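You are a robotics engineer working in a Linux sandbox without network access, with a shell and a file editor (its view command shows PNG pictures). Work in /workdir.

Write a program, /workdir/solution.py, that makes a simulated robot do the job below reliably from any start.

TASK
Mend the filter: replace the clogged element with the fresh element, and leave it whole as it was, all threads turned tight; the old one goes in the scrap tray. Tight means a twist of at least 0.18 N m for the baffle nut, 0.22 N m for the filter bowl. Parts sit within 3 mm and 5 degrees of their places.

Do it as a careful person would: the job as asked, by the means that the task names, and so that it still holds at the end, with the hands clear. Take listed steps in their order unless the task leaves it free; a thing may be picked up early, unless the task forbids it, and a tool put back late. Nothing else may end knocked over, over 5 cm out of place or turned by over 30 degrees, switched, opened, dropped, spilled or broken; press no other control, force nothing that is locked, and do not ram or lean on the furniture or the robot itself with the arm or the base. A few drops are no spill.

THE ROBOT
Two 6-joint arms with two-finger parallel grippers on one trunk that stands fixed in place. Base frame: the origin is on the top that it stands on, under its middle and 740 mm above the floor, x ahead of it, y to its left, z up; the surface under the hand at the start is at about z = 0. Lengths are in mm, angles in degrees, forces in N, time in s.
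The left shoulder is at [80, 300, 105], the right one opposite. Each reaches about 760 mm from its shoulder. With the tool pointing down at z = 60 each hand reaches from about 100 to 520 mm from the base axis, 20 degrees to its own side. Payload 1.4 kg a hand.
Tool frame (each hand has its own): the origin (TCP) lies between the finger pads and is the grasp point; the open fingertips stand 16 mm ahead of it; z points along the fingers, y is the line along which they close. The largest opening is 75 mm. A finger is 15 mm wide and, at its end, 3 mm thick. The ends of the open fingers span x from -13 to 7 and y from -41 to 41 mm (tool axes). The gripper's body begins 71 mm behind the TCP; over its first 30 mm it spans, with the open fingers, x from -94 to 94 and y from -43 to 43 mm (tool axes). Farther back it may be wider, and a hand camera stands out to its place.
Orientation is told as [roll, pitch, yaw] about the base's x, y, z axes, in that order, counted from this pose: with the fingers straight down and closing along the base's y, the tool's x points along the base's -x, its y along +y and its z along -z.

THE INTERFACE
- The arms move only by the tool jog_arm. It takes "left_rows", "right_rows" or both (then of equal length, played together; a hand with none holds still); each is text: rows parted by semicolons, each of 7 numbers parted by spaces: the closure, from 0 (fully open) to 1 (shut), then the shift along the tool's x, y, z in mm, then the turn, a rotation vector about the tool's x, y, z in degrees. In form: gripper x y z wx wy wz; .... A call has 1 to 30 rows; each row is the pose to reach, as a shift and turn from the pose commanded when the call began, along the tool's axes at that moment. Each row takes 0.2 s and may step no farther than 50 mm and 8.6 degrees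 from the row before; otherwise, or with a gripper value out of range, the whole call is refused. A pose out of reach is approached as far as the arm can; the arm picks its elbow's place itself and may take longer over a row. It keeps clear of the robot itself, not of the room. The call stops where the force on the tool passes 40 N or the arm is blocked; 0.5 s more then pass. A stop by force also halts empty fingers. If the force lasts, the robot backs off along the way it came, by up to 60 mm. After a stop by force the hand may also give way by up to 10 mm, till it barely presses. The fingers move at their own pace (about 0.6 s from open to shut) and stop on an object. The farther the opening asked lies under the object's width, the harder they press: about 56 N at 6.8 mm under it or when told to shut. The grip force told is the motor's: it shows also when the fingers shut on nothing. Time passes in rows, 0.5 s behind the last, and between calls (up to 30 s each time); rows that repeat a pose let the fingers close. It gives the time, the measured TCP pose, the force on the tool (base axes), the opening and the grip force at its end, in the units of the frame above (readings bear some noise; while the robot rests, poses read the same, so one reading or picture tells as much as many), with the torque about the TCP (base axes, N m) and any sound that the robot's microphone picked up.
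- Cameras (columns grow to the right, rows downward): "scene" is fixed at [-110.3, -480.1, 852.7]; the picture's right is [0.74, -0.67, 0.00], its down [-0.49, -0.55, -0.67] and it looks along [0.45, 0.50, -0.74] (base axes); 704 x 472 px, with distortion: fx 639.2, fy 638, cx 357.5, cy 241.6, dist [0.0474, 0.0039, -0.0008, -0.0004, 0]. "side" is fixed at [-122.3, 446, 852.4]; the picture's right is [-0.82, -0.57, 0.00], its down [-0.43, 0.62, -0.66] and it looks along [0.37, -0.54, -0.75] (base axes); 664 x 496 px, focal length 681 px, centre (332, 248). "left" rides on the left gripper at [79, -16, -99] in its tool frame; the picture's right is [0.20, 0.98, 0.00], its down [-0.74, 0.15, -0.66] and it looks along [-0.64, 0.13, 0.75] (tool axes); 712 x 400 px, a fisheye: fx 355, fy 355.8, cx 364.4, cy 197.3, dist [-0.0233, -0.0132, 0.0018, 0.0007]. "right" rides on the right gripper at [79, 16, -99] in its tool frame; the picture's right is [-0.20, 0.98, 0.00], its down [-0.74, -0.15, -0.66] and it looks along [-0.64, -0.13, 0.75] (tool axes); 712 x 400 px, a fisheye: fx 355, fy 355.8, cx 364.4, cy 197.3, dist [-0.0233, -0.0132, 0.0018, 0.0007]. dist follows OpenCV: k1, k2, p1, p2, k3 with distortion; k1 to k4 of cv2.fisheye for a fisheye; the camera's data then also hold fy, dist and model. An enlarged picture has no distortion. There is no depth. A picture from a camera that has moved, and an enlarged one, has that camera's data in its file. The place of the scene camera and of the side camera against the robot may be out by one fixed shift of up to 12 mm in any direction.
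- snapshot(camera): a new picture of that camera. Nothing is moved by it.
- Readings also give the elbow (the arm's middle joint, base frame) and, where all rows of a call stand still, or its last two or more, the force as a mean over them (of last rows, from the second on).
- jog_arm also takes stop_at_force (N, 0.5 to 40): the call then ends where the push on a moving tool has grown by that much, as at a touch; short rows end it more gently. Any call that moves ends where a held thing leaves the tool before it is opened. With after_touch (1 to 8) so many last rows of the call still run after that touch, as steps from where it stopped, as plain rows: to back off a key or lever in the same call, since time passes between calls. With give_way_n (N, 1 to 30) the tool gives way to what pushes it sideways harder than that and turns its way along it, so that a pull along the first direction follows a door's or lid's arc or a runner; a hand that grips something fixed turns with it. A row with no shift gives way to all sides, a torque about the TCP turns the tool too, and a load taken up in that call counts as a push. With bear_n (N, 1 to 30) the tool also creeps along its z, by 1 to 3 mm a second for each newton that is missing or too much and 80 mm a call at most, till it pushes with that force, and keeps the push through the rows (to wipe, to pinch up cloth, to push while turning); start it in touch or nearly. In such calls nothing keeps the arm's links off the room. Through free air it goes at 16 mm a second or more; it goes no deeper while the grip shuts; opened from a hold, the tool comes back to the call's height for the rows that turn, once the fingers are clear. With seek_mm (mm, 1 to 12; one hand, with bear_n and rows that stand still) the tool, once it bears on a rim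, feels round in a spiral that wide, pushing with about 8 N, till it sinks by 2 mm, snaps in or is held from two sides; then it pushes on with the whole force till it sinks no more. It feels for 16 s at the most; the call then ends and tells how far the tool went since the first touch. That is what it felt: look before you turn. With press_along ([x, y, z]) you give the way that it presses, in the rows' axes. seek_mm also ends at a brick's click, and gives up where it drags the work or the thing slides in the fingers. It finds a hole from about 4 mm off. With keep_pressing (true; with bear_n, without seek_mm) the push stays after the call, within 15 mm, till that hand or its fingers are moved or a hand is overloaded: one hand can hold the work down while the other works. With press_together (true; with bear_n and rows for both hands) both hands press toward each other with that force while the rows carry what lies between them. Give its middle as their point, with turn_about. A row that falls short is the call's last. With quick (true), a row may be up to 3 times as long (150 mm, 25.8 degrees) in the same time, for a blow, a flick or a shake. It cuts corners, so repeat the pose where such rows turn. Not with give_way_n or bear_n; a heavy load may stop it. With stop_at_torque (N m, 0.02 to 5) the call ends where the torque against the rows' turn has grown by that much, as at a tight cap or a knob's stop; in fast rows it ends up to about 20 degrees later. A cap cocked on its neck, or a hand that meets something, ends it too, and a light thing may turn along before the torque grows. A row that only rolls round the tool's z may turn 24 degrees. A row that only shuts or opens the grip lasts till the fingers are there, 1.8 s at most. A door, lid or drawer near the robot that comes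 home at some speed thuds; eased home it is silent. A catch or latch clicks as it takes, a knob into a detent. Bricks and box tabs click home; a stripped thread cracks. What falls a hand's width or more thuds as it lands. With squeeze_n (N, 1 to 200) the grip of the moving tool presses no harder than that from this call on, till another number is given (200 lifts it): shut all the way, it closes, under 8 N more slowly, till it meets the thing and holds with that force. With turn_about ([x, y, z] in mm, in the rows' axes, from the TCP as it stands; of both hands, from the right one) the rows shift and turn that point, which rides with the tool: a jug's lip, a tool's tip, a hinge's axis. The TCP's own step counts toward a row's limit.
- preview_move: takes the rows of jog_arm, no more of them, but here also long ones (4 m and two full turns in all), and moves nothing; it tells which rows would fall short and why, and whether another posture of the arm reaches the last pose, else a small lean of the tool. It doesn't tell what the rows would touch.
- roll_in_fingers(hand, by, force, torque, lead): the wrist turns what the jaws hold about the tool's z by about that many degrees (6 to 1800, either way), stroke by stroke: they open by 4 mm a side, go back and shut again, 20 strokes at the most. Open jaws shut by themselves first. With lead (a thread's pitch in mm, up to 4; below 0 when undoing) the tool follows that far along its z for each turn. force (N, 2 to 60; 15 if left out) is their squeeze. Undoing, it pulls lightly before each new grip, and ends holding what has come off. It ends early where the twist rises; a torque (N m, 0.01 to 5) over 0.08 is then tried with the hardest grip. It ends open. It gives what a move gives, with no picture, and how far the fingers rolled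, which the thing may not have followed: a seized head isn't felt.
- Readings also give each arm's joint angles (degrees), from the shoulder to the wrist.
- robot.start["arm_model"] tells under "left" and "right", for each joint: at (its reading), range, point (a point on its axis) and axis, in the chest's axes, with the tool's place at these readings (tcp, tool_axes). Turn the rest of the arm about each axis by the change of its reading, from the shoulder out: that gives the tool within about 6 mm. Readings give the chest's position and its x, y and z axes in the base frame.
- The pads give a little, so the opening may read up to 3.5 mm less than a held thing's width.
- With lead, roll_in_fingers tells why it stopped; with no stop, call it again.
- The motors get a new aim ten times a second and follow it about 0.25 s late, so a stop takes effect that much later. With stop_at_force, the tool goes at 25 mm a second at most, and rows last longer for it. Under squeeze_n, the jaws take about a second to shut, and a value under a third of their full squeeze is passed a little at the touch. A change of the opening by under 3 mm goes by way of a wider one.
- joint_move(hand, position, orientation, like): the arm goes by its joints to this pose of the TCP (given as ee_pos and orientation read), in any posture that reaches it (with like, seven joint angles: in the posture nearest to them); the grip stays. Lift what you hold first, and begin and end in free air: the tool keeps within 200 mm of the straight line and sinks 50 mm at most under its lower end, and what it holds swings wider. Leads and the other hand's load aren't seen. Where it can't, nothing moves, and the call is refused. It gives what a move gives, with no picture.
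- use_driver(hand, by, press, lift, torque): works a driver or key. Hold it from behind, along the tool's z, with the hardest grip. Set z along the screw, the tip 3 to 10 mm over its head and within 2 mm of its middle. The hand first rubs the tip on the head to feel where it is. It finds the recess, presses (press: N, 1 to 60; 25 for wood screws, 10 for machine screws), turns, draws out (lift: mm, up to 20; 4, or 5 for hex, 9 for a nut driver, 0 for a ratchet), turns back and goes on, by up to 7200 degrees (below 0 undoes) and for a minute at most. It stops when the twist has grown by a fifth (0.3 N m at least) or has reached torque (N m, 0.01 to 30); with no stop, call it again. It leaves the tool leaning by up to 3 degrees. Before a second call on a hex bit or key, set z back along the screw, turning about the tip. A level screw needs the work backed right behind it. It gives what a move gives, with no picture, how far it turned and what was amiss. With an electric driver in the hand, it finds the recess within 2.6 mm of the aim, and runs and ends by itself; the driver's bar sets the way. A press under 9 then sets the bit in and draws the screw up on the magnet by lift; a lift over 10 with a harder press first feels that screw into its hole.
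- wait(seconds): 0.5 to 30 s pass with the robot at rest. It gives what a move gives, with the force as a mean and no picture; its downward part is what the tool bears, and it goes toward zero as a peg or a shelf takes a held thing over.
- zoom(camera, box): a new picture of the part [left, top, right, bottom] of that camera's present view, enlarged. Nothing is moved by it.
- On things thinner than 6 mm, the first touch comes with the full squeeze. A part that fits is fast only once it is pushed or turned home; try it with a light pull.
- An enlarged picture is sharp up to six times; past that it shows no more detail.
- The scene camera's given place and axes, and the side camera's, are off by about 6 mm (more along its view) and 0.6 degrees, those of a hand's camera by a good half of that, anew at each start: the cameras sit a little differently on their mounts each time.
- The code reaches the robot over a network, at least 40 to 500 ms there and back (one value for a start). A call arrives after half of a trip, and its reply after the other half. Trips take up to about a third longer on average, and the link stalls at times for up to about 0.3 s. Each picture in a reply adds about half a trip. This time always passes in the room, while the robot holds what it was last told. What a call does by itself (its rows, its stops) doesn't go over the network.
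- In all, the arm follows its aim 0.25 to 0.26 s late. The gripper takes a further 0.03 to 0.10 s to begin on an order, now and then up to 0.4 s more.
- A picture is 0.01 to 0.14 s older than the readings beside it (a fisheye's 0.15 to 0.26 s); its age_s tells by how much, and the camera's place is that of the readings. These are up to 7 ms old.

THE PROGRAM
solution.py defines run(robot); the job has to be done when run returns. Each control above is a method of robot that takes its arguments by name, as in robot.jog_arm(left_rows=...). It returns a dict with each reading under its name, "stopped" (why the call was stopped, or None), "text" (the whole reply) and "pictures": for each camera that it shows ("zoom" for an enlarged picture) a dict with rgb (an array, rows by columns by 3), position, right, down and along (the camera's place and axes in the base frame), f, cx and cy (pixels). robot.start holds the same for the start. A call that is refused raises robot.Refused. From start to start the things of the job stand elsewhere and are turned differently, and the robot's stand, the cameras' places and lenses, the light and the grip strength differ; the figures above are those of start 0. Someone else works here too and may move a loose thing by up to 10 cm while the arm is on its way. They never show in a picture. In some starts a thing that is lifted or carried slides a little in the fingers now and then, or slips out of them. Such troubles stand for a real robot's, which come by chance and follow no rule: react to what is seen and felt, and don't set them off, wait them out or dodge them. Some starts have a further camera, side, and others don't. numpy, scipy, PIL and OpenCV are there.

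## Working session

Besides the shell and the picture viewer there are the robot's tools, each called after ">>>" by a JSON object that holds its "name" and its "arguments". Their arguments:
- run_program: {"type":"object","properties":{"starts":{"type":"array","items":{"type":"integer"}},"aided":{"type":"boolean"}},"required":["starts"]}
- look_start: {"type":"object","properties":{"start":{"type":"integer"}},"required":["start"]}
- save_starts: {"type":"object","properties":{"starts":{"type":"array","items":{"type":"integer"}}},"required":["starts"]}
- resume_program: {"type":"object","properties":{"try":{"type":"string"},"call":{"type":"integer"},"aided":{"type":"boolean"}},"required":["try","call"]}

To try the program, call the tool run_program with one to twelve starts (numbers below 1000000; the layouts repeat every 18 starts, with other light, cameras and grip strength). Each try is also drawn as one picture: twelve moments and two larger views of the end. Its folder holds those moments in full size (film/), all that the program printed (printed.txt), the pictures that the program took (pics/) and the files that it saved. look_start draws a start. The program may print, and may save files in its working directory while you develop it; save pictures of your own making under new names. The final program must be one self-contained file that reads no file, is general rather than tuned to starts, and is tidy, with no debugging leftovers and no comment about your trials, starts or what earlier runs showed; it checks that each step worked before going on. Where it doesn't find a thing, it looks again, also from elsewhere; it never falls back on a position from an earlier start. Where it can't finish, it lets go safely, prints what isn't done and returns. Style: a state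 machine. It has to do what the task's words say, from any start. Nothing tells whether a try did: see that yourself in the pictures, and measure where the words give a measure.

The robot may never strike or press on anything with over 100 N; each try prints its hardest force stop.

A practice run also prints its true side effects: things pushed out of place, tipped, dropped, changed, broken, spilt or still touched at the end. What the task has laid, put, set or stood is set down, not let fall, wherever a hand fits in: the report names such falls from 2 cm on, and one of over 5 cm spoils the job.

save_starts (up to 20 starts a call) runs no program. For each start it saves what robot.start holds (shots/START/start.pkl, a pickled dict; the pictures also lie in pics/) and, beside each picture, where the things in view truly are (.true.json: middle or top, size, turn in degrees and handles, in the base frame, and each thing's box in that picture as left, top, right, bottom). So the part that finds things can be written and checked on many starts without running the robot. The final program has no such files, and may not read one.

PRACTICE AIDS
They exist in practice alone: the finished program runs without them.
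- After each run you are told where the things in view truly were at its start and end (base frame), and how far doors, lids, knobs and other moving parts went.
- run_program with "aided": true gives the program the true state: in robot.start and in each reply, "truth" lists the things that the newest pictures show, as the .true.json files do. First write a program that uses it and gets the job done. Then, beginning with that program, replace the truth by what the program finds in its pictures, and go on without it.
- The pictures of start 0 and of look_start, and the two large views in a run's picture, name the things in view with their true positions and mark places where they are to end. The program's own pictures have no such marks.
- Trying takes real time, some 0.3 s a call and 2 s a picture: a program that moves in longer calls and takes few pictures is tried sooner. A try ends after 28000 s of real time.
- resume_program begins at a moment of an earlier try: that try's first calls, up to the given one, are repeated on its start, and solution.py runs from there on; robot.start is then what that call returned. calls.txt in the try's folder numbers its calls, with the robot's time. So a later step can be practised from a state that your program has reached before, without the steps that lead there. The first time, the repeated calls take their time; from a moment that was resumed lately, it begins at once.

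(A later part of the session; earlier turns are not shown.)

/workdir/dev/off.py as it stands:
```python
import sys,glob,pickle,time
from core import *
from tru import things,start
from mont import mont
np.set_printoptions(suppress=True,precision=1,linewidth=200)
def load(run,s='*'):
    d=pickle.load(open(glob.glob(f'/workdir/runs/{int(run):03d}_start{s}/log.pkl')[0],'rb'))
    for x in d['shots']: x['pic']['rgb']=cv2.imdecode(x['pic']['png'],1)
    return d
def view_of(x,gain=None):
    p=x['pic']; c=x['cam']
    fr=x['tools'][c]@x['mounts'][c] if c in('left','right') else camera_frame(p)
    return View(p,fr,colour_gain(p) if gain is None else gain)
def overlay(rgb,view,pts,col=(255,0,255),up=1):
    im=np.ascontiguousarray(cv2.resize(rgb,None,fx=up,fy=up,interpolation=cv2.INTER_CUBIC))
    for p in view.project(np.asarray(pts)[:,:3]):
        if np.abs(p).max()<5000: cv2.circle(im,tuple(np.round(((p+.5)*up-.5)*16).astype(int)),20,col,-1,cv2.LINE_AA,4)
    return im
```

```bash
cd /workdir/dev; cat src/05_scene.py
```

```text
# ---------------------------------------------------------------- the scene

LINK_RADIUS = 50.0
GOOD_FIT = 0.55
SURE_FIT = 0.7


def link_points(joints, tools):
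    """Points along the axes of the upper arm, and along those from the elbow to the gripper's body."""
    body = apply(tools, [[-44, 0, -125]])[..., 0, :]
    def along(a, b, count):
        return np.linspace(a, b, count, axis=-2)
    upper = along(joints[..., 1, :], joints[..., 2, :], 7)
    lower = np.concatenate([along(joints[..., 2, :], joints[..., 3, :], 7), along(joints[..., 4, :], body, 3)], -2)
    return upper, lower


def least_gap(a, b):
    return np.linalg.norm(a[..., :, None, :] - b[..., None, :, :], axis=-1).min((-1, -2))


class Scene:
    """What is known of the things on the table; finds them in views and finds ways between them."""

    def __init__(self, hands):
        self.hands = hands
        self.filter, self.tray = make_filter(), make_tray()
        self.bowl, self.nut = make_bowl(), make_nut()
        self.clogged = make_element("clogged element", "brown", DARK, mounted=True)
        self.fresh = make_element("fresh element", "white", WHITE, mounted=False)
        self.leaflet = Thing("leaflet", [board_distance], leaflet_edges)
        self.parts = [self.bowl, self.nut, self.clogged, self.fresh]
        self.things = [self.filter, self.tray, self.leaflet, *self.parts,
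                       Thing("mast", [cylinder(48, 0, 90), cylinder(28, 0, 800)], frame=pose())]
        self.things += [Thing("shoulder", [cylinder(45, 0, 140), block(38, 102, 0, 6)], frame=pose(hand.chain.base))
                        for hand in hands]

    def distance(self, points, without=()):
        return np.minimum.reduce([thing.distance(points) for thing in self.things
                                  if thing.frame is not None and thing not in without])

    def assembly(self):
        return [self.filter] + [part for part in self.parts if part.mounted]

    def on_axis(self, height):
        return self.filter.frame[:3, 3] + height * Z

    def mount(self, part):
        part.mounted, part.frame = True, upright(self.on_axis(part.level))

    # ------------------------------------------------------------ seeing

    def edges_seen(self, view, thing, edges=None):
        """Gives, for a pose of the thing, its edges that nothing known hides in the view."""
        def edges_at(frame):
            inverse = np.linalg.inv(frame)
            def solid(points):
                gaps = [self.distance(points, [thing]), *(hand.finger_distance(points) for hand in self.hands)]
                if thing is not self.bowl:  # the bowl is transparent
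                    gaps.append(thing.own_distance(points @ inverse[:3, :3].T + inverse[:3, 3]))
                return np.minimum.reduce(gaps)
            own = (edges or thing.edges)(apply(inverse, [view.eye])[0])
            return unhidden(moved_edges(frame, own), view.eye, solid)
        return edges_at

    def match(self, view, thing, frames, reach, edges=None):
        """Fit a thing that rests on the table in about one of some poses, give or take a reach."""
        edges_at = self.edges_seen(view, thing, edges)
        step = max(reach / 9, 1.5)
        shifts = grid(span(reach, step), span(reach, step), [0])
        best, start = 0.0, None
        for frame in frames:
            seen = edges_at(frame)
            if len(seen) >= 15:
                scores = contrasts(view, seen, pose(shifts), step) * np.sqrt(len(seen))
                if scores.max() > best:
                    best, start = scores.max(), pose(shifts[scores.argmax()]) @ frame
        if start is None:
            return None
        fit = None
        for nearer in (0, 1, -1):
            guess = np.r_[nearer * 0.03 * (view.eye - start[:3, 3]), 0, 0, 0]
            trial = fit_edges(view, edges_at, start, spread_of(8, 8, 5, 2, 2, 4), start[:3, 3], guess)
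            fit = trial if fit is None or trial.count > fit.count else fit
            if not 0.35 < fit.quality < 0.85:
                break
        return fit if fit.quality > GOOD_FIT and fit.count >= 25 else None

    def search(self, view, thing, edges=None):
        """Look for a thing all over the table; gives the best fit or None."""
        fits = []
        spots = view.blobs(*thing.blob)
        spots = spots[self.distance(spots + 8 * Z, [thing]) > 3]
        rays = spots[:, None] + unit(view.eye - spots)[:, None] * np.arange(20, 400, 8.0)[:, None]
        if self.leaflet.frame is not None and len(spots):
            spots = spots[self.leaflet.distance(rays).min(1) > -15]
        for spot in spots[:5]:
            fit = self.match(view, thing, upright(spot, np.array(thing.yaws)), thing.blob.radius, edges)
            if fit:
                fits.append(fit)
        return max(fits, key=lambda fit: fit.quality * np.sqrt(fit.count), default=None)

    def spot(self, view, thing):
        """Take a thing's place from a view; tells whether the view shows it."""
        fit = self.search(view, thing)
        if fit and fit.quality > SURE_FIT:
            thing.frame = upright(fit.frame[:3, 3] * [1, 1, 0], bearing(fit.frame[:3, 0]))
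            return True
        return False

    def correct(self, hand, view, edges=None):
        """Teach a hand its errors from its view of the filter; tells whether the filter was seen."""
        doubt, tcp = np.sqrt(hand.tool_spread().diagonal()), hand.tool[:3, 3]
        reach = 3 * np.hypot(doubt[:2].max(), np.radians(doubt[3:].max()) * np.linalg.norm(tcp - self.on_axis(0)))
        frames = self.filter.frame @ upright(0 * Z, span(6 if reach > 30 else 0, 6))
        rough = self.match(view, self.filter, frames, np.clip(reach, 7, 54), edges)
        if not rough:
            return False
        guess = difference(rough.frame @ np.linalg.inv(self.filter.frame) @ hand.tool, hand.tool)
        for _ in range(3):
            fit = fit_edges(view, self.edges_seen(view, self.filter, edges), self.filter.frame, hand.tool_spread(),
                            tcp, guess, (1.2, 0.8))
            if fit.quality > rough.quality - 0.06:
                hand.learn(fit)
                view.frame = hand.tool @ hand.mount
                return True
            hand.spread *= 4  # the picture shows that the hand was too sure of itself
        hand.spread /= 64
        return False

    def gauge(self, hand):
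        """See how far a hand's load has slid in the fingers; tells whether it was seen."""
        part, axes = hand.load, hand.tool[:3, :3]
        view = hand.zoom(apply(raised(part.frame, np.array([5, -20])), 1.2 * part.skin()).reshape(-1, 3))
        edges_at = self.edges_seen(view, part)
        slides = pose(grid(span(6, 1), [0], np.arange(-4, 32.0)) @ axes.T)
        start = slides[contrasts(view, edges_at(part.frame), slides, 1.0).argmax()] @ part.frame
        both = np.kron(np.eye(2), axes)
        fit = fit_edges(view, edges_at, start, both @ spread_of(1.5, 0.7, 2, 1, 2.5, 0.1) @ both.T,
                        apply(hand.tool, [PAD * Z])[0], reaches=(2.5, 1.6, 1.0, 0.8))
        if fit.quality > GOOD_FIT:
            hand.take(part, fit.frame)
        return fit.quality > GOOD_FIT

    def find_leaflet(self, views):
        """Lay the board's outline over all views at once, allowing each camera a little error."""
        axes = np.arange(300, 720, 12.0), span(300, 15), span(30, 5)
        trials = grid(*axes)
        frames = upright(trials * [1, 1, 0], trials[:, 2])
        middle = pose(500 * X)
        total = 0
        for view in views:
            scores = contrasts(view, moved_edges(middle, leaflet_edges()), frames @ np.linalg.inv(middle), 10)
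            scores = scores.reshape([len(axis) for axis in axes])
            total = total + scores + maximum_filter(scores, 3)
        self.leaflet.frame = frames[total.argmax()]

    # ------------------------------------------------------------ keeping clear

    def clearance(self, hand, tools, opening, without=()):
        """For each tool pose, the least gap between the arm with its load and anything else."""
        joints, reached = hand.joints_at(tools)
        upper, lower = link_points(joints, tools)
        points = apply(tools, hand_points(opening))
        without = [*without, hand.load]
        gaps = [self.distance(points, without).min(1), points[..., 2].min(1) + 12,
                self.distance(lower, without).min(1) - LINK_RADIUS, least_gap(points[:, -32:], upper) - 32]
        if hand.load:
            gaps.append(self.distance(apply(tools @ np.linalg.inv(hand.hold), hand.load.skin()), without).min(1) + 6)
        for other in self.hands:
            if other is not hand:
                links = np.concatenate([*link_points(other.joints_at(other.rest[None])[0][0], other.rest),
                                        apply(other.rest, [[0, 0, -30], [-50, 0, -70], [60, 0, -95]])])
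                gaps += [least_gap(points[:, ::3], links) - LINK_RADIUS, least_gap(lower, links) - 2 * LINK_RADIUS]
        return np.where(reached, np.minimum.reduce(gaps), -100.0)

    def best_yaw(self, hand, foot, hold, heights, opening, without=()):
        """How best to turn a hand that holds a part over a spot at several heights: (merit, yaw)."""
        aside = span(90, 10)
        yaws = hand.azimuth(foot) + aside
        tools = upright(foot + np.multiply.outer(heights, Z)[:, None], yaws) @ hold
        gaps = self.clearance(hand, tools.reshape(-1, 4, 4), opening, without).reshape(len(heights), -1).min(0)
        merits = np.minimum(gaps, 12 + 0.2 * np.minimum(gaps - 12, 40)) - 0.03 * np.abs(aside)
        return merits.max(), yaws[merits.argmax()]

    def stroke(self, hand, part, hold):
        """The yaws between which a hand can turn a part on the filter; at the higher one it can lift it off."""
        yaws = hand.azimuth(self.on_axis(0)) + span(88, 8)
        heights = np.array([part.seat, part.seat + part.thread.length + 4, part.clear])
        tools = upright(self.on_axis(heights[:, None, None]), yaws) @ hold
        free = self.clearance(hand, tools.reshape(-1, 4, 4), part.opening, self.assembly()).reshape(3, -1) > 6
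        best, first = (yaws[0], yaws[0]), 0
        for last, (low, high, lifted) in enumerate(free.T):
            if not (low and high):
                first = last + 1
            elif lifted and yaws[last] - yaws[first] > best[1] - best[0]:
                best = yaws[first], yaws[last]
        return best

    def route(self, hand, goal, wanted=16.0):
        """Tool poses that lead up, across and down to a goal, no higher or wider than need be."""
        start = hand.tool
        way = (goal - start)[:3, 3] * [1, 1, 0]
        opening = hand.opening if hand.load else FULL_OPENING * (1 - hand.closure)
        best_cost, best = np.inf, None
        for rise, aside in sorted(product((0, 15, 35, 60, 90), (0, 60, -60, 120, -120)), key=lambda o: o[0] + abs(o[1]) / 2):
            detour = rise + abs(aside) / 2
            if detour >= best_cost:
                break
            level = max(start[2, 3], goal[2, 3]) + rise
            ends = [raised(end, level - end[2, 3]) for end in (start, goal)]
            across = hand.between(*ends, 5.0)
            middle = pose(aside * np.cross(Z, unit(way))) @ across[(len(across) - 1) // 2]
            corners = [start, *(hand.within_reach(corner) for corner in (ends[0], middle, ends[1])), goal]
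            tools = np.concatenate([hand.between(a, b, 18.0) for a, b in zip(corners, corners[1:])
                                    if np.abs(difference(a, b)).max() > 0.5] + [goal[None]])
            gaps = self.clearance(hand, tools, opening)
            allowed = min(3.0, gaps[0] - 2, gaps[-1] - 2)
            cost = detour + 0.5 * (np.maximum(wanted - gaps, 0) ** 2).sum()
            if gaps.min() >= max(allowed, -30) and cost < best_cost:
                best_cost, best = cost, tools
        if best is None:
            raise Setback(f"there is no free way for the {hand.side} hand")
        return best

    def parking_spot(self, hand):
        """A bare patch of table near the filter where the hand can set its load down and take it up again."""
        part = hand.load
        spots = grid(np.arange(100, 420, 15.0), span(360, 15), [0])
        reach = np.linalg.norm(spots - hand.chain.base, axis=1)
        low = self.distance(spots + 3 * Z, [part])
        room = self.distance(spots + 30 * Z, [part, self.leaflet])
        merits = (np.minimum(low, 70) + np.minimum(room, 115) - 0.25 * np.linalg.norm(spots - self.on_axis(0), axis=1)
                  - 0.5 * np.maximum(np.abs(reach - 260) - 50, 0))
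        merits[low < part.radius + 20] = -np.inf
        options = []
        for index in np.argsort(-merits)[:60:2]:
            merit, yaw = self.best_yaw(hand, spots[index], hand.hold, [0, 50, 90], part.opening)
            options.append((merit, upright(spots[index], yaw)))
            if merit > 14:
                break
        merit, spot = max(options, key=lambda option: option[0])
        if merit < 4:
            raise Setback(f"there is no room for the {part.name}")
        return spot
```

```bash
cd /workdir/dev; cat src/06_job.py
```

```text
# ---------------------------------------------------------------- the job

class State(Enum):
    SURVEY = "find the filter, the scrap tray and the fresh element"
    REMOVE_BOWL = "take the filter bowl off"
    REMOVE_NUT = "take the baffle nut off"
    SCRAP_CLOGGED = "put the clogged element in the scrap tray"
    FIT_FRESH = "put the fresh element in"
    FIT_NUT = "screw the baffle nut on tight"
    FIT_BOWL = "screw the filter bowl on tight"
    DONE = "nothing"


ATTEMPTS = 5
FIRM_SQUEEZE = 50.0
GUARD_FORCE = 20.0
TILTS = (0, 7, 14, 21, 28, 35, 42)
FILTER_BOX = grid([-52, 52], [-78, 78], [0, 20])


class Job:
    """The state machine. A state that meets a setback is entered again and goes on from where things stand."""

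    def __init__(self, robot):
        self.robot = robot
        self.hands = [Hand(robot, side) for side in ("right", "left")]
        self.scene = Scene(self.hands)
        self.last_grip, self.failures = None, Counter()
        self.states = {State.SURVEY: self.survey, State.REMOVE_BOWL: self.remove_bowl,
                       State.REMOVE_NUT: self.remove_nut, State.SCRAP_CLOGGED: self.scrap_clogged,
                       State.FIT_FRESH: self.fit_fresh, State.FIT_NUT: self.fit_nut, State.FIT_BOWL: self.fit_bowl}

    def run(self):
        state, setbacks = State.SURVEY, dict.fromkeys(State, 0)
        while state is not State.DONE and setbacks[state] < ATTEMPTS:
            try:
                if setbacks[state]:
                    self.recover()
                state = self.states[state]()
            except (Setback, self.robot.Refused) as setback:
                setbacks[state] += 1
                self.failures[self.last_grip] += 1
                print(f"Setback in '{state.value}': {setback}")
        self.withdraw()
        left = [s.value for s in list(State)[list(State).index(state):-1]]
        print("Not done: " + "; ".join(left) if left else "The filter is mended.")

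    # ------------------------------------------------------------ the states

    def survey(self):
        scene = self.scene
        if scene.leaflet.frame is None:
            scene.find_leaflet([View(picture, camera_frame(picture), colour_gain(picture))
                                for picture in self.robot.start["pictures"].values()])
        for hand in self.hands:
            self.travel(hand, hand.rest, 50)
        for hand in self.hands:
            self.look_round(hand)
            self.calibrate(hand)
        for thing in (scene.tray, scene.fresh):
            if thing.frame is None:
                self.find(thing)
        return State.REMOVE_BOWL

    def remove_bowl(self):
        self.set_aside(self.scene.bowl)
        return State.REMOVE_NUT

    def remove_nut(self):
        self.set_aside(self.scene.nut)
        return State.SCRAP_CLOGGED

    def scrap_clogged(self):
        scene, part = self.scene, self.scene.clogged
        floor = scene.tray.frame[:3, 3] * [1, 1, 0] + 4 * Z
        hand = self.holder(part) or self.fetch(part, floor)
        for _ in range(3):
            floor = scene.tray.frame[:3, 3] * [1, 1, 0] + 4 * Z
            spot = upright(floor, scene.best_yaw(hand, floor, hand.hold, [0, 60], part.opening)[1])
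            self.travel(hand, raised(spot, 60) @ hand.hold)
            if self.look_at(hand, scene.tray):
                self.set_down(hand, upright(scene.tray.frame[:3, 3] * [1, 1, 0] + 4 * Z, bearing(spot[:3, 0])))
                return State.FIT_FRESH
        raise Setback("the scrap tray keeps moving")

    def fit_fresh(self):
        scene, part = self.scene, self.scene.fresh
        hand = self.holder(part) or self.fetch(part, scene.on_axis(part.seat))
        yaw = scene.best_yaw(hand, scene.on_axis(part.seat), hand.hold, [0, part.clear - part.seat], part.opening,
                             scene.assembly())[1]
        self.put_on(hand, yaw)
        self.let_go(hand)
        return State.FIT_NUT

    def fit_nut(self):
        self.screw_on(self.scene.nut)
        return State.FIT_BOWL

    def fit_bowl(self):
        self.screw_on(self.scene.bowl)
        return State.DONE

    def recover(self):
        for hand in self.hands:
            if hand.closure > 0.9 and (not hand.load or hand.load.mounted):
                self.let_go(hand)

    def withdraw(self):
        for hand in self.hands:
            try:
                if hand.load and not hand.load.mounted:
                    self.park(hand)
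            except (Setback, self.robot.Refused) as setback:
                print(f"The {hand.side} hand could not set its load down: {setback}")
            try:
                self.recover()
                self.travel(hand, hand.rest, 30)
            except (Setback, self.robot.Refused) as setback:
                print(f"The {hand.side} hand could not withdraw: {setback}")

    # ------------------------------------------------------------ moving

    def holder(self, part):
        return next((hand for hand in self.hands if hand.load is part), None)

    def check(self, hand, stopped):
        """Raise a setback if a move was stopped or the load has left the fingers."""
        part = hand.load
        if part and hand.opening < part.width / 2:
            hand.load = None
            if not part.mounted:
                part.frame = None
            raise Setback(f"the {part.name} has slipped out of the fingers")
        if stopped:
            raise Setback(f"the {hand.side} hand was stopped: {stopped}")

    def travel(self, hand, goal, wanted=16.0):
        goal = hand.within_reach(goal)
        if np.abs(difference(goal, hand.tool)).max() > 3:
            self.check(hand, hand.follow(self.scene.route(hand, goal, wanted)))

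    def use(self, hand):
        """Send the other hand out of the way."""
        for other in self.hands:
            if other is not hand and np.abs(difference(other.rest, other.tool)).max() > 30:
                self.travel(other, other.rest, 30)

    def lift(self, hand, height):
        self.check(hand, hand.go(hand.within_reach(raised(hand.tool, height)), 10))

    # ------------------------------------------------------------ looking

    def look_round(self, hand):
        """From a hand's lookouts, find its fingers, its errors and the things on the table."""
        scene = self.scene
        self.use(hand)
        views = []
        for lookout in hand.lookouts[::-1]:
            self.travel(hand, lookout, 40)
            views.append(hand.zoom(apply(hand.tool, finger_edges(hand.opening)[:, :3] * 1.1)))
        if not hand.find_fingers(views):
            raise Setback(f"the {hand.side} camera does not show the fingers")
        for lookout in hand.lookouts:
            self.travel(hand, lookout, 40)
            view = hand.snapshot()
            if scene.filter.frame is None:
                fit = scene.search(view, scene.filter, whole_filter_edges)
                if not fit:
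                    continue
                scene.filter.frame = upright(fit.frame[:3, 3] * [1, 1, 0], bearing(fit.frame[:3, 0]))
                for part in scene.assembly()[1:]:
                    scene.mount(part)
            scene.correct(hand, view, whole_filter_edges)
            for thing in (scene.tray, scene.fresh):
                if thing.frame is None:
                    scene.spot(view, thing)

    def calibrate(self, hand):
        """Look at the filter closely and from several sides."""
        scene = self.scene
        if scene.filter.frame is None:
            raise Setback("the filter is not to be seen")
        seen = 0
        for back, aside in ((130, 0), (85, -50), (85, 50)):
            azimuth = hand.azimuth(scene.on_axis(0))
            viewpoint = hand.within_reach(tool_pose(scene.on_axis(150) - back * heading(azimuth + aside / 2),
                                                    azimuth + aside))
            if scene.clearance(hand, viewpoint[None], FULL_OPENING)[0] > 20:
                self.travel(hand, viewpoint, 30)
                seen += self.take_bearings(hand, whole_filter_edges)
        if not seen:
            raise Setback(f"the {hand.side} hand does not see the filter")

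    def take_bearings(self, hand, edges=None):
        margin = 1 + np.sqrt(hand.tool_spread().diagonal()[:2].max()) / 15
        return self.scene.correct(hand, hand.zoom(apply(self.scene.filter.frame, FILTER_BOX * margin)), edges)

    def look_at(self, hand, thing):
        """Look for a thing where it should be; tells whether it still is there, and finds it if not."""
        scene, before = self.scene, thing.frame
        size = 1.5 * thing.blob.radius + 20
        view = hand.zoom(apply(before, grid([-size, size], [-size, size], [0, getattr(thing, "height", 25)])))
        fit = scene.match(view, thing, [before], 18)
        if fit:
            thing.frame = upright(fit.frame[:3, 3], bearing(fit.frame[:3, 0]))
            return True
        thing.frame = None
        if not scene.spot(hand.snapshot(), thing):
            self.find(thing)
        return False

    def find(self, thing):
        """Search the table for a thing from each lookout in turn."""
        for hand in self.hands:
            if not any(other.load for other in self.hands if other is not hand):
                self.use(hand)
                for lookout in hand.lookouts:
                    self.travel(hand, lookout, 30)
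                    if self.scene.spot(hand.snapshot(), thing):
                        return
        raise Setback(f"the {thing.name} is not to be seen")

    # ------------------------------------------------------------ taking and placing

    def choose_grip(self, part, *feet):
        """The hand and the hold with the most room to take a part up or put it down at all these spots."""
        scene, options = self.scene, []
        for hand, tilt in product(self.hands, TILTS):
            hold, merits = part.hold(tilt), []
            for foot in feet:
                on_filter = np.linalg.norm(foot - scene.on_axis(part.seat)) < 15
                if on_filter and part.thread:
                    low, high = scene.stroke(hand, part, hold)
                    merits.append((high - low) / 10 - 2 - max(tilt - 14, 0))
                else:
                    heights = [0, part.clear - part.seat if on_filter else 45]
                    without = scene.assembly() if on_filter else []
                    merits.append(scene.best_yaw(hand, foot, hold, heights, part.opening, [part, *without])[0])
            reach = np.mean([np.linalg.norm(foot - hand.chain.base) for foot in feet])
            penalty = 0.09 * tilt + 0.008 * reach + 3 * self.failures[part, hand, tilt]
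            options.append((min(*merits, 14) - penalty, min(merits), hand, tilt))
        _, merit, hand, tilt = max(options, key=lambda option: option[0])
        self.last_grip = part, hand, tilt
        if merit < 0:
            raise Setback(f"no hand can get at the {part.name}")
        return hand, part.hold(tilt)

    def reach_for(self, hand, part, grasp):
        """Bring the open fingers over a part."""
        self.use(hand)
        hand.open(part.opening)
        self.travel(hand, raised(grasp, part.lift))

    def grip(self, hand, part, grasp, squeeze):
        """Shut the fingers on a part that they are over or round."""
        hand.settle(grasp, 2.5 if part.mounted else 1.5)
        hand.close(squeeze)
        if abs(hand.opening - part.width) > 3.5:
            raise Setback(f"the grip on the {part.name} is {hand.opening:.0f} mm wide")
        across = hand.tool[:3, 1]
        hand.take(part, pose(across * (across @ (hand.tool - part.frame)[:3, 3])) @ part.frame)

    def descend_on(self, hand, part, grasp):
        above = raised(grasp, 0.7 * part.lift)
        self.check(hand, hand.go(hand.within_reach(above), 10))
        self.check(hand, hand.go(grasp, 5, stop_at_force=GUARD_FORCE))

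    def grip_mounted(self, hand, part, hold, yaw):
        self.scene.mount(part)
        grasp = upright(part.frame[:3, 3], yaw) @ hold
        self.reach_for(hand, part, grasp)
        if not self.take_bearings(hand):
            raise Setback(f"the {hand.side} hand does not see the filter")
        self.descend_on(hand, part, grasp)
        self.take_bearings(hand)
        self.grip(hand, part, grasp, part.squeeze)

    def fetch(self, part, destination):
        """Take a part up, with a grip that also serves at its destination; gives the hand."""
        scene = self.scene
        if part.mounted:
            foot = scene.on_axis(part.seat)
            hand, hold = self.choose_grip(part, foot, destination)
            yaw = scene.best_yaw(hand, foot, hold, [0, part.clear - part.seat], part.opening, scene.assembly())[1]
            self.grip_mounted(hand, part, hold, yaw)
            self.lift_off(hand)
            return hand
        if part.frame is None:
            self.find(part)
        for _ in range(4):
            foot = part.frame[:3, 3]
            hand, hold = self.choose_grip(part, foot, destination)
            yaw = scene.best_yaw(hand, foot, hold, [0, 45], part.opening, [part])[1]
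            self.reach_for(hand, part, upright(foot, yaw) @ hold)
            if self.look_at(hand, part):
                grasp = upright(part.frame[:3, 3], yaw) @ hold
                self.descend_on(hand, part, grasp)
                self.grip(hand, part, grasp, part.squeeze)
                self.lift(hand, 40)
                scene.gauge(hand)
                return hand
        raise Setback(f"the {part.name} keeps moving")

    def lift_off(self, hand):
        """Lift a loose part clear of the filter."""
        part = hand.load
        part.mounted = False
        for _ in range(3):
            if part.frame[2, 3] > part.clear - 3:
                return
            self.lift(hand, part.clear - part.frame[2, 3] + 1)
            self.scene.gauge(hand)

    def lower(self, hand, frame):
        """Bring the load down until it rests at about a pose."""
        part = hand.load
        near = raised(frame, 4) @ hand.hold
        self.check(hand, hand.go(near, 8, stop_at_force=GUARD_FORCE))
        hand.settle(near, 1.0)
        self.check(hand, hand.jog(np.zeros((10, 6)), **hand.bear(4)))
        return part.frame[2, 3] - frame[2, 3]

    def let_go(self, hand):
        """Open the fingers and draw them up clear of what they held."""
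        part = hand.load
        hand.open(part.opening if part else FULL_OPENING)
        if part and part.mounted:
            self.scene.mount(part)
        self.lift(hand, part.lift if part else 45)

    def set_down(self, hand, spot):
        part = hand.load
        self.travel(hand, raised(spot, 35) @ hand.hold)
        self.scene.gauge(hand)
        if self.lower(hand, spot) > 7:
            self.lift(hand, 40)
            raise Setback(f"something lies under the {part.name}")
        self.let_go(hand)
        part.frame = spot
        self.look_at(hand, part)

    def park(self, hand):
        self.set_down(hand, self.scene.parking_spot(hand))

    def put_on(self, hand, yaw):
        """Bring the load down over the stem until it rests on its seat or on its thread."""
        scene, part = self.scene, hand.load
        above = upright(scene.on_axis(part.clear), yaw)
        self.travel(hand, above @ hand.hold)
        self.take_bearings(hand)
        scene.gauge(hand)
        hand.settle(hand.within_reach(above @ hand.hold), 1.5)
        if part.thread:
            part.backed_off = 360 * part.thread.length / part.thread.pitch
        if self.lower(hand, upright(scene.on_axis(part.level), yaw)) > 7:
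            self.lift_off(hand)
            raise Setback(f"the {part.name} does not go down on the filter")
        part.mounted = True

    # ------------------------------------------------------------ threads

    def turn(self, hand, yaw, step=7.9, **options):
        """Turn the gripped part along its thread until the tool has a yaw; gives why it stopped, or None."""
        part, start = hand.load, hand.yaw
        turns = np.linspace(0, yaw - start, int(np.ceil(abs(yaw - start) / step)) + 1)[1:]
        rises = np.outer(turns / 360 * part.thread.pitch, Z)
        tools = displacement(np.c_[rises, np.outer(turns, Z)], self.scene.on_axis(0)) @ hand.tool
        stopped = hand.follow(tools, quick=step > 8, **options)
        part.backed_off += hand.yaw - start
        self.check(hand, None)
        return stopped

    def regrip(self, hand, hold, yaw, squeeze, look):
        """Let go of a part on the filter, swing round it and grip it again."""
        part = hand.load
        hand.open(part.opening)
        self.scene.mount(part)
        grasps = upright(part.frame[:3, 3], np.linspace(hand.yaw, yaw, int(abs(yaw - hand.yaw) / 22) + 2)[1:]) @ hold
        self.check(hand, hand.follow(grasps, hold=2, quick=True))
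        if look:
            self.take_bearings(hand)
        self.grip(hand, part, grasps[-1], squeeze)

    def comes_up(self, hand, pull=12):
        """Pull lightly at the gripped part; tells whether it follows."""
        before = hand.tool[2, 3]
        self.check(hand, hand.go(raised(hand.tool, pull), 5, hold=2))
        if hand.tool[2, 3] - before > 3.5:
            return True
        self.check(hand, hand.go(raised(hand.tool, -pull), 10))
        return False

    def set_aside(self, part):
        hand = self.holder(part) or (self.unscrew(part) if part.mounted else None)
        if hand:
            self.park(hand)
        elif part.frame is None:
            self.find(part)

    def unscrew(self, part):
        """Turn a part back stroke by stroke until it comes off; gives the hand."""
        hand, hold = self.choose_grip(part, self.scene.on_axis(part.seat))
        low, high = self.scene.stroke(hand, part, hold)
        whole = 360 * part.thread.length / part.thread.pitch
        self.grip_mounted(hand, part, hold, low)
        for count in range(1, int(2 * whole / (high - low))):
            self.check(hand, self.turn(hand, high, 7.9 if count == 1 else 15))
            if part.backed_off > 0.9 * whole and self.comes_up(hand):
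                self.lift_off(hand)
                return hand
            self.regrip(hand, hold, low, part.squeeze, count % 6 == 0)
        raise Setback(f"the {part.name} does not come off")

    def screw_on(self, part):
        """Set a part on its thread, run it down stroke by stroke and tighten it."""
        scene = self.scene
        seat, whole = scene.on_axis(part.seat), 360 * part.thread.length / part.thread.pitch
        if part.mounted:
            hand, hold = self.choose_grip(part, seat)
            low, high = scene.stroke(hand, part, hold)
            self.grip_mounted(hand, part, hold, high)
        else:
            hand = self.holder(part) or self.fetch(part, seat)
            low, high = scene.stroke(hand, part, hand.hold)
            self.put_on(hand, high)
        if part.backed_off > whole - 90:
            self.check(hand, self.turn(hand, low, **hand.bear(4)))
            if self.comes_up(hand, 15):
                self.lift_off(hand)
                raise Setback(f"the thread of the {part.name} has not caught")
        hold = part.hold(self.tilt_of(hand))
        low, high = scene.stroke(hand, part, hold)
        frictions = [0.0]
        for count in range(int(2 * whole / (high - low))):
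            self.regrip(hand, hold, high, part.squeeze, count % 6 == 0)
            near = part.backed_off < high - low + 120
            if not self.turn(hand, low, 7.9 if near else 15, stop_at_torque=0.1 if near else 0.2):
                frictions.append(hand.twist)
            elif self.tighten(hand, hold, (low + high) / 2 + 40, np.median(frictions)):
                part.backed_off = 0.0
                self.let_go(hand)
                return
        raise Setback(f"the {part.name} does not come tight")

    def tilt_of(self, hand):
        return np.degrees(np.arcsin(hand.hold[0, 2]))

    def tighten(self, hand, hold, yaw, friction):
        """Turn a seated part on in small steps; tells whether the twist has risen to what is wanted."""
        part = hand.load
        self.regrip(hand, hold, yaw, FIRM_SQUEEZE, False)
        twists = []
        for _ in range(24):
            self.check(hand, self.turn(hand, hand.yaw - 3.5, hold=3))
            twists.append(hand.twist - max(friction, 0.0))
            if np.mean(twists[-2:]) > max(part.thread.torque, np.mean(twists[:2]) + 0.12):
                return True
        return False


def run(robot):
    Job(robot).run()
```

```bash
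cd /workdir/dev; cat trace.py; cat ed.py; cat mock.py; cat rep.py
```

```text
# ---- development only
import pickle, time, traceback
np.set_printoptions(suppress=True, precision=1, linewidth=220)
def say(*a):
    with open('log.txt','a') as f: print(*a,file=f)
_print=print
class Spy:
    """records pictures and the truth"""
    def __init__(s,robot):
        s.robot=robot; s.start=robot.start; s.Refused=robot.Refused; s.last=robot.start; s.shots=[]; s.n=0; s.truth={}; s.note(robot.start); s.job=None; s.prof={}; s.t0=time.time(); s.stack=[]
    def note(s,r):
        for t in r.get('truth',[]):
            if 'centre' in t: s.truth[t['name']]=t
    def __getattr__(s,name):
        def call(**kw):
            t=time.time(); r=getattr(s.robot,name)(**kw); s.n+=1; s.note(r); k=(name,any(h.load is not None for h in s.job.hands),s.stack[0][:5] if s.stack else ''); s.prof[k]=s.prof.get(k,0)+np.array([1,time.time()-t,r.get('clock',s.last['clock'])-s.last['clock']])
            if 'right_ee_pos' in r: s.last=r
            if name in('snapshot','zoom'):
                p=dict(r['pictures']['zoom' if name=='zoom' else kw['camera']]); p['png']=cv2.imencode('.png',p.pop('rgb'))[1]; J=s.job
                s.shots.append(dict(n=s.n,cam=kw['camera'],pic=p,stack=list(s.stack),truth=dict(s.truth),hands={h.side:dict(tool=h.tool,mount=h.mount,gain=h.gain,errors=h.errors.copy(),spread=h.spread.copy(),reading=h.reading,opening=h.opening,hold=h.hold,load=h.load and h.load.name) for h in J.hands},frames={t.name:t.frame for t in J.scene.things}))
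            elif r.get('stopped'): say('     !',s.n,r['stopped'][:110])
            extra=[l for l in r.get('text','').split('\n') if 'sound' in l or 'hear' in l]
            if extra: say('     sound',s.n,extra)
            return r
        return call
    def save(s): pickle.dump(dict(shots=s.shots),open('log.pkl','wb'))
def run(robot):
    spy=Spy(robot); J=spy.job=Job(spy); S=J.scene; t0=time.process_time()
    def rel(name):
        t=spy.truth.get(name); F=spy.F
        return None if t is None or F is None else '%s t%s'%(np.array(t['centre'],float)-F,t.get('tilt'))
    spy.F=np.array([*spy.truth['filter bowl']['centre'][:2],0.]) if 'filter bowl' in spy.truth else None
    def mine(t):
        return None if t.frame is None or S.filter.frame is None else '%s t%.0f'%(apply(t.frame,[getattr(t,'height',0)/2*Z])[0]-S.on_axis(0),slant(t.frame))
    def hs(h):
        p=h.tool[:3,3]-(S.on_axis(0) if S.filter.frame is not None else 0)
        return '%s%s y%.0f l%.0f w%.1f F%s Mz%.2f'%(h.side[0].upper(),p,wrapped(yaw_of(h.tool)),180-slant(h.tool),h.opening,np.array(spy.last[h.side+'_ft_force']).round().astype(int),h.twist)
    def brief(v):
        if isinstance(v,Thing): return v.name.split()[v.name[:2] in('fi','ba','sc') and ' ' in v.name]
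        if isinstance(v,(bool,np.bool_,str)): return str(v)[:30]
        if isinstance(v,(int,float)): return '%.1f'%v
        if isinstance(v,Fit): return 'q%.2f n%d'%(v.quality,v.count)
        return ''
    fits=[]; fe=fit_edges
    def fit(*a,**k):
        f=fe(*a,**k); fits.append(f); return f
    globals()['fit_edges']=fit
    def wrap(o,name):
        f=getattr(o,name)
        def g(*a,**k):
            spy.stack.append(name); h=next((x for x in a if isinstance(x,Hand)),o if isinstance(o,Hand) else None); th=next((x for x in a if isinstance(x,Thing)),h and h.load); before=h and h.tool; hold=h and h.hold; del fits[:]; out='!'
            try:
                out=f(*a,**k); return out
            finally:
                spy.stack.pop(); line=[spy.n,'%.0fs'%spy.last['clock'],name,brief(th),brief(out)]
                if name=='choose_grip': line+=[J.last_grip[1].side,J.last_grip[2]]
                if name=='find_fingers': line+=[h.mount[:3,3]]
                elif h: line+=[hs(h)]
                if name=='correct': line+=['d',difference(h.tool,before)]
                if name in('gauge','grip') and h.load: line+=['hold',h.hold[:3,3],'%.0f %.0f'%tuple(np.degrees(h.hold[:2,2]))]
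                if name in('correct','gauge','look_at','spot') and fits: line+=[brief(fits[-1])]
                if name in('gauge','look_at','spot') and th: line+=['me',mine(th),'true',rel(th.name)]
                if name=='turn' and th: line+=['b%.0f g%.0f'%(th.backed_off,spy.last[h.side+'_gripper_force'])]
                say(*line)
        setattr(o,name,g)
    for n in 'choose_grip look_at find grip lift lower turn comes_up tighten let_go'.split(): wrap(J,n)
    for n in 'correct gauge spot'.split(): wrap(S,n)
    for h in J.hands: wrap(h,'find_fingers')
    for k,f in list(J.states.items()):
        def w(k=k,f=f):
            say('==',k.name,spy.n,'cpu %.0f'%(time.process_time()-t0)); spy.stack=[k.name]
            try: return f()
            except (Setback,spy.Refused) as e: say('SETBACK',spy.n,e); raise
        J.states[k]=w
    try: J.run()
    except Exception: say(traceback.format_exc()); _print('CRASH')
    finally: say('END',spy.n,spy.last['clock'],time.ctime(spy.t0),time.ctime()); say('PROF',spy.prof); spy.save()
import glob
def sub(a,b,n=1):
    fs=[f for f in glob.glob('/workdir/dev/src/*.py') if a in open(f).read()]
    assert len(fs)==1,(fs,a)
    s=open(fs[0]).read(); assert n!=1 or s.count(a)==1,('many',a); open(fs[0],'w').write(s.replace(a,b))
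def cut(a,z,b):
    "replace from a up to (not including) z"
    fs=[f for f in glob.glob('/workdir/dev/src/*.py') if a in open(f).read()]
    assert len(fs)==1,(fs,a)
    s=open(fs[0]).read(); assert s.count(a)==1,('many',a); i=s.index(a); j=s.index(z,i+1) if z else len(s); open(fs[0],'w').write(s[:i]+b+s[j:])
import sys,time
from off import *
import core
class Ref(Exception): pass
class Mock:
    Refused=Ref
    def __init__(s,n):
        s.start=start(n); s.r={k:v for k,v in s.start.items() if k not in('pictures','arm_model')}; s.r['stopped']=None; s.t=0; s.n=0; s.worst=[]
    def jog_arm(s,**kw):
        side='left' if 'left_rows' in kw else 'right'; h=[h for h in s.job.hands if h.side==side][0]
        rows=np.array([[float(v) for v in r.split()] for r in kw[side+'_rows'].split(';')]); assert len(rows)<=30
        P=np.concatenate([np.eye(4)[None],pose(rows[:,1:4],rotation(rows[:,4:]))]); d=difference(P[1:],P[:-1])
        k=3 if kw.get('quick') else 1
        if np.linalg.norm(d[:,:3],axis=1).max()>50*k or np.linalg.norm(d[:,3:],axis=1).max()>8.6*k: raise Ref('row too long %s'%np.linalg.norm(d[:,3:],axis=1).round(1))
        T=h.reading@P[-1]; s.t+=0.2*len(rows)+0.9; s.n+=1; r=s.r; r['stopped']=None
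        q,ok=h.chain.inverse(h.reading@P[1:])
        if not ok.all() or (q<h.chain.limits[:,0]).any() or (q>h.chain.limits[:,1]).any(): print('   LIMIT',side,s.state,q.min(0).round(),q.max(0).round())
        if 'bear_n' in kw and not rows[:,1:].any(): T=raised(T,-4)
        if 'stop_at_torque' in kw and h.load.backed_off<100: r['stopped']='torque'
        r[side+'_moment']=[0,0,r[side+'_moment'][2]+0.1 if len(rows)==4 else 0]
        r[side+'_ee_pos']=T[:3,3]; r[side+'_orientation']=Rotation.from_matrix(T[:3,:3]@FINGERS_DOWN).as_euler('xyz',degrees=True)
        if rows[0,0]>0.99:
            if r[side+'_gripper_width']!=getattr(h,'w',None):
                tcp=h.tool[:3,3]; p=min([p for p in s.job.scene.parts if p.frame is not None],key=lambda p:np.linalg.norm(p.frame[:3,3]+p.grip*Z-tcp)); h.w=r[side+'_gripper_width']=p.width
        else: r[side+'_gripper_width']=75*(1-rows[0,0])
        return dict(r)
def go(n,seed=0,verbose=False):
    m=Mock(n); J=m.job=Job(m); S=J.scene; T=things(n); rng=np.random.default_rng(seed)
    g=lambda k,yaw=0:upright([*T[k]['centre'][:2],0],yaw)
    S.leaflet.frame=g('leaflet',T['leaflet']['yaw']+90); notes=[]
    def look_round(h):
        J.use(h)
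        for l in h.lookouts[::-1]+h.lookouts: J.travel(h,l,40)
        S.filter.frame=g('filter bowl'); S.tray.frame=g('scrap tray'); S.fresh.frame=g('fresh element')
        for p in S.assembly()[1:]: S.mount(p)
        if seed: h.errors[:9]=rng.normal(size=9)*[*[1.7]*6,5,5,3]; h.locate()
    J.look_round=look_round; J.take_bearings=lambda *a:True; J.look_at=lambda *a:True; S.gauge=lambda h:True
    J.comes_up=lambda h,pull=12: m.state.startswith('REM') and h.load.backed_off>=360*6/h.load.thread.pitch
    for k,f in list(J.states.items()):
        def w(k=k,f=f): m.state=k.name; return f()
        J.states[k]=w
    cg=J.choose_grip
    def choose(p,*a):
        h,hold=cg(p,*a); notes.append('%s:%s%.0f'%(p.name.split()[p.name[0] in'fb' and p.name[1]!='r'][:3],h.side[0],np.degrees(np.arcsin(hold[0,2])))+(' %.0f'%np.diff(S.stroke(h,p,hold))[0] if p.thread else '')); return h,hold
    J.choose_grip=choose; rt=S.route
    def route(h,goal,wanted=16.):
        t=rt(h,goal,wanted); c=S.clearance(h,t,h.opening); m.worst.append((round(c.min()),m.state,h.side[0])); return t
    S.route=route
    t=time.time(); J.run(); print(n,' | '.join(notes),'calls',m.n,'t %.0f'%m.t,'cpu %.0f'%(time.time()-t),sorted(m.worst)[:3],'park',[p.frame[:2,3].round() for p in()])
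if __name__=='__main__':
    for n in eval(sys.argv[1]): go(n,int(sys.argv[2]) if len(sys.argv)>2 else 0)
"""replay helpers for trace logs"""
from off import *
import core
class R: pass
_S={}
def scene_at(x):
    if 'S' not in _S:
        r=R(); r.start=start(0); _S['S']=Scene([Hand(r,k) for k in('right','left')])
    S=_S['S']
    for t in S.things:
        if t.name not in('shoulder','mast'): t.frame=x['frames'].get(t.name)
    for h in S.hands:
        d=x['hands'][h.side]; h.mount=d['mount'].copy(); h.gain=d['gain']; h.errors=d['errors'].copy(); h.spread=d['spread'].copy(); h.reading=d['reading']; h.opening=d['opening']; h.hold=d['hold']
        h.load=next((p for p in S.parts if p.name==d['load']),None); h.angles=h.chain.inverse(h.reading[None])[0][0]; h.locate()
        h.errors[9:12]+=(d['tool']-h.tool)[:3,3]; h.errors[12:]+=difference(d['tool'],h.tool)[3:]; h.locate()
    h=next((h for h in S.hands if h.side==x['cam']),None); p=x['pic']
    v=View(p,h.tool@h.mount,h.gain) if h else View(p,camera_frame(p),colour_gain(p))
    if h: h.zoom=lambda pts:v
    return S,h,v
def shot(d,n): return next(x for x in d['shots'] if x['n']==n)
fits=[]; _fe=core.fit_edges
def _fit(view,edges_at,*a,**k):
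    f=_fe(view,edges_at,*a,**k); fits.append((f,edges_at(f.frame))); return f
core.fit_edges=_fit
def drawn(x,v,edges,size=520):
    rgb=x['pic']['rgb']; up=size/max(rgb.shape[:2]); im=np.ascontiguousarray(cv2.resize(rgb,None,fx=up,fy=up,interpolation=cv2.INTER_AREA if up<1 else cv2.INTER_CUBIC))
    if edges is None or not len(edges): return im
    px,nm=edges_in_picture(v,edges); sc=v.pixels_per_mm(edges[:,:3].mean(0)); off,st=nearest_steps(v,edges[:,9].astype(int),px,nm,max(2,.8*sc)); ok=(abs(off)<max(1,.55*sc))&(st>.02)
    for p,o in zip(px,ok):
        if np.abs(p).max()<5000: cv2.circle(im,tuple(np.round(((p+.5)*up-.5)*16).astype(int)),20,(0,255,0) if o else(255,0,255),-1,cv2.LINE_AA,4)
    return im
def show(run,s,ns,cols=3,size=520):
    d=load(run,s); ims=[]; tags=[]
    for n in ns:
        x=shot(d,n); S,h,v=scene_at(x); del fits[:]; st=x['stack']; fr=v.frame.copy()
        if 'gauge' in st: r=S.gauge(h)
        elif 'look_at' in st:
            c=v.on_level([v.size/2],15)[0]; th=min([t for t in [S.tray,*S.parts] if t.frame is not None and t is not h.load],key=lambda t:np.linalg.norm(t.frame[:3,3]-c)+(t is S.tray and not h.load)*30); r=S.match(v,th,[th.frame],18)
        elif S.filter.frame is not None: r=S.correct(h,v,whole_filter_edges if st[0]=='SURVEY' else None)
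        v.frame=fr; f,e=fits[-1] if fits else(None,None)
        ims.append(drawn(x,v,e,size)); tags.append('%d %s '%(n,st[-1])+('q%.2f n%d'%(f.quality,f.count) if f else ''))
    mont(ims,cols=cols,tags=tags)
if __name__=='__main__': show(sys.argv[1],sys.argv[2],eval(sys.argv[3]),*[int(a) for a in sys.argv[4:]])
```

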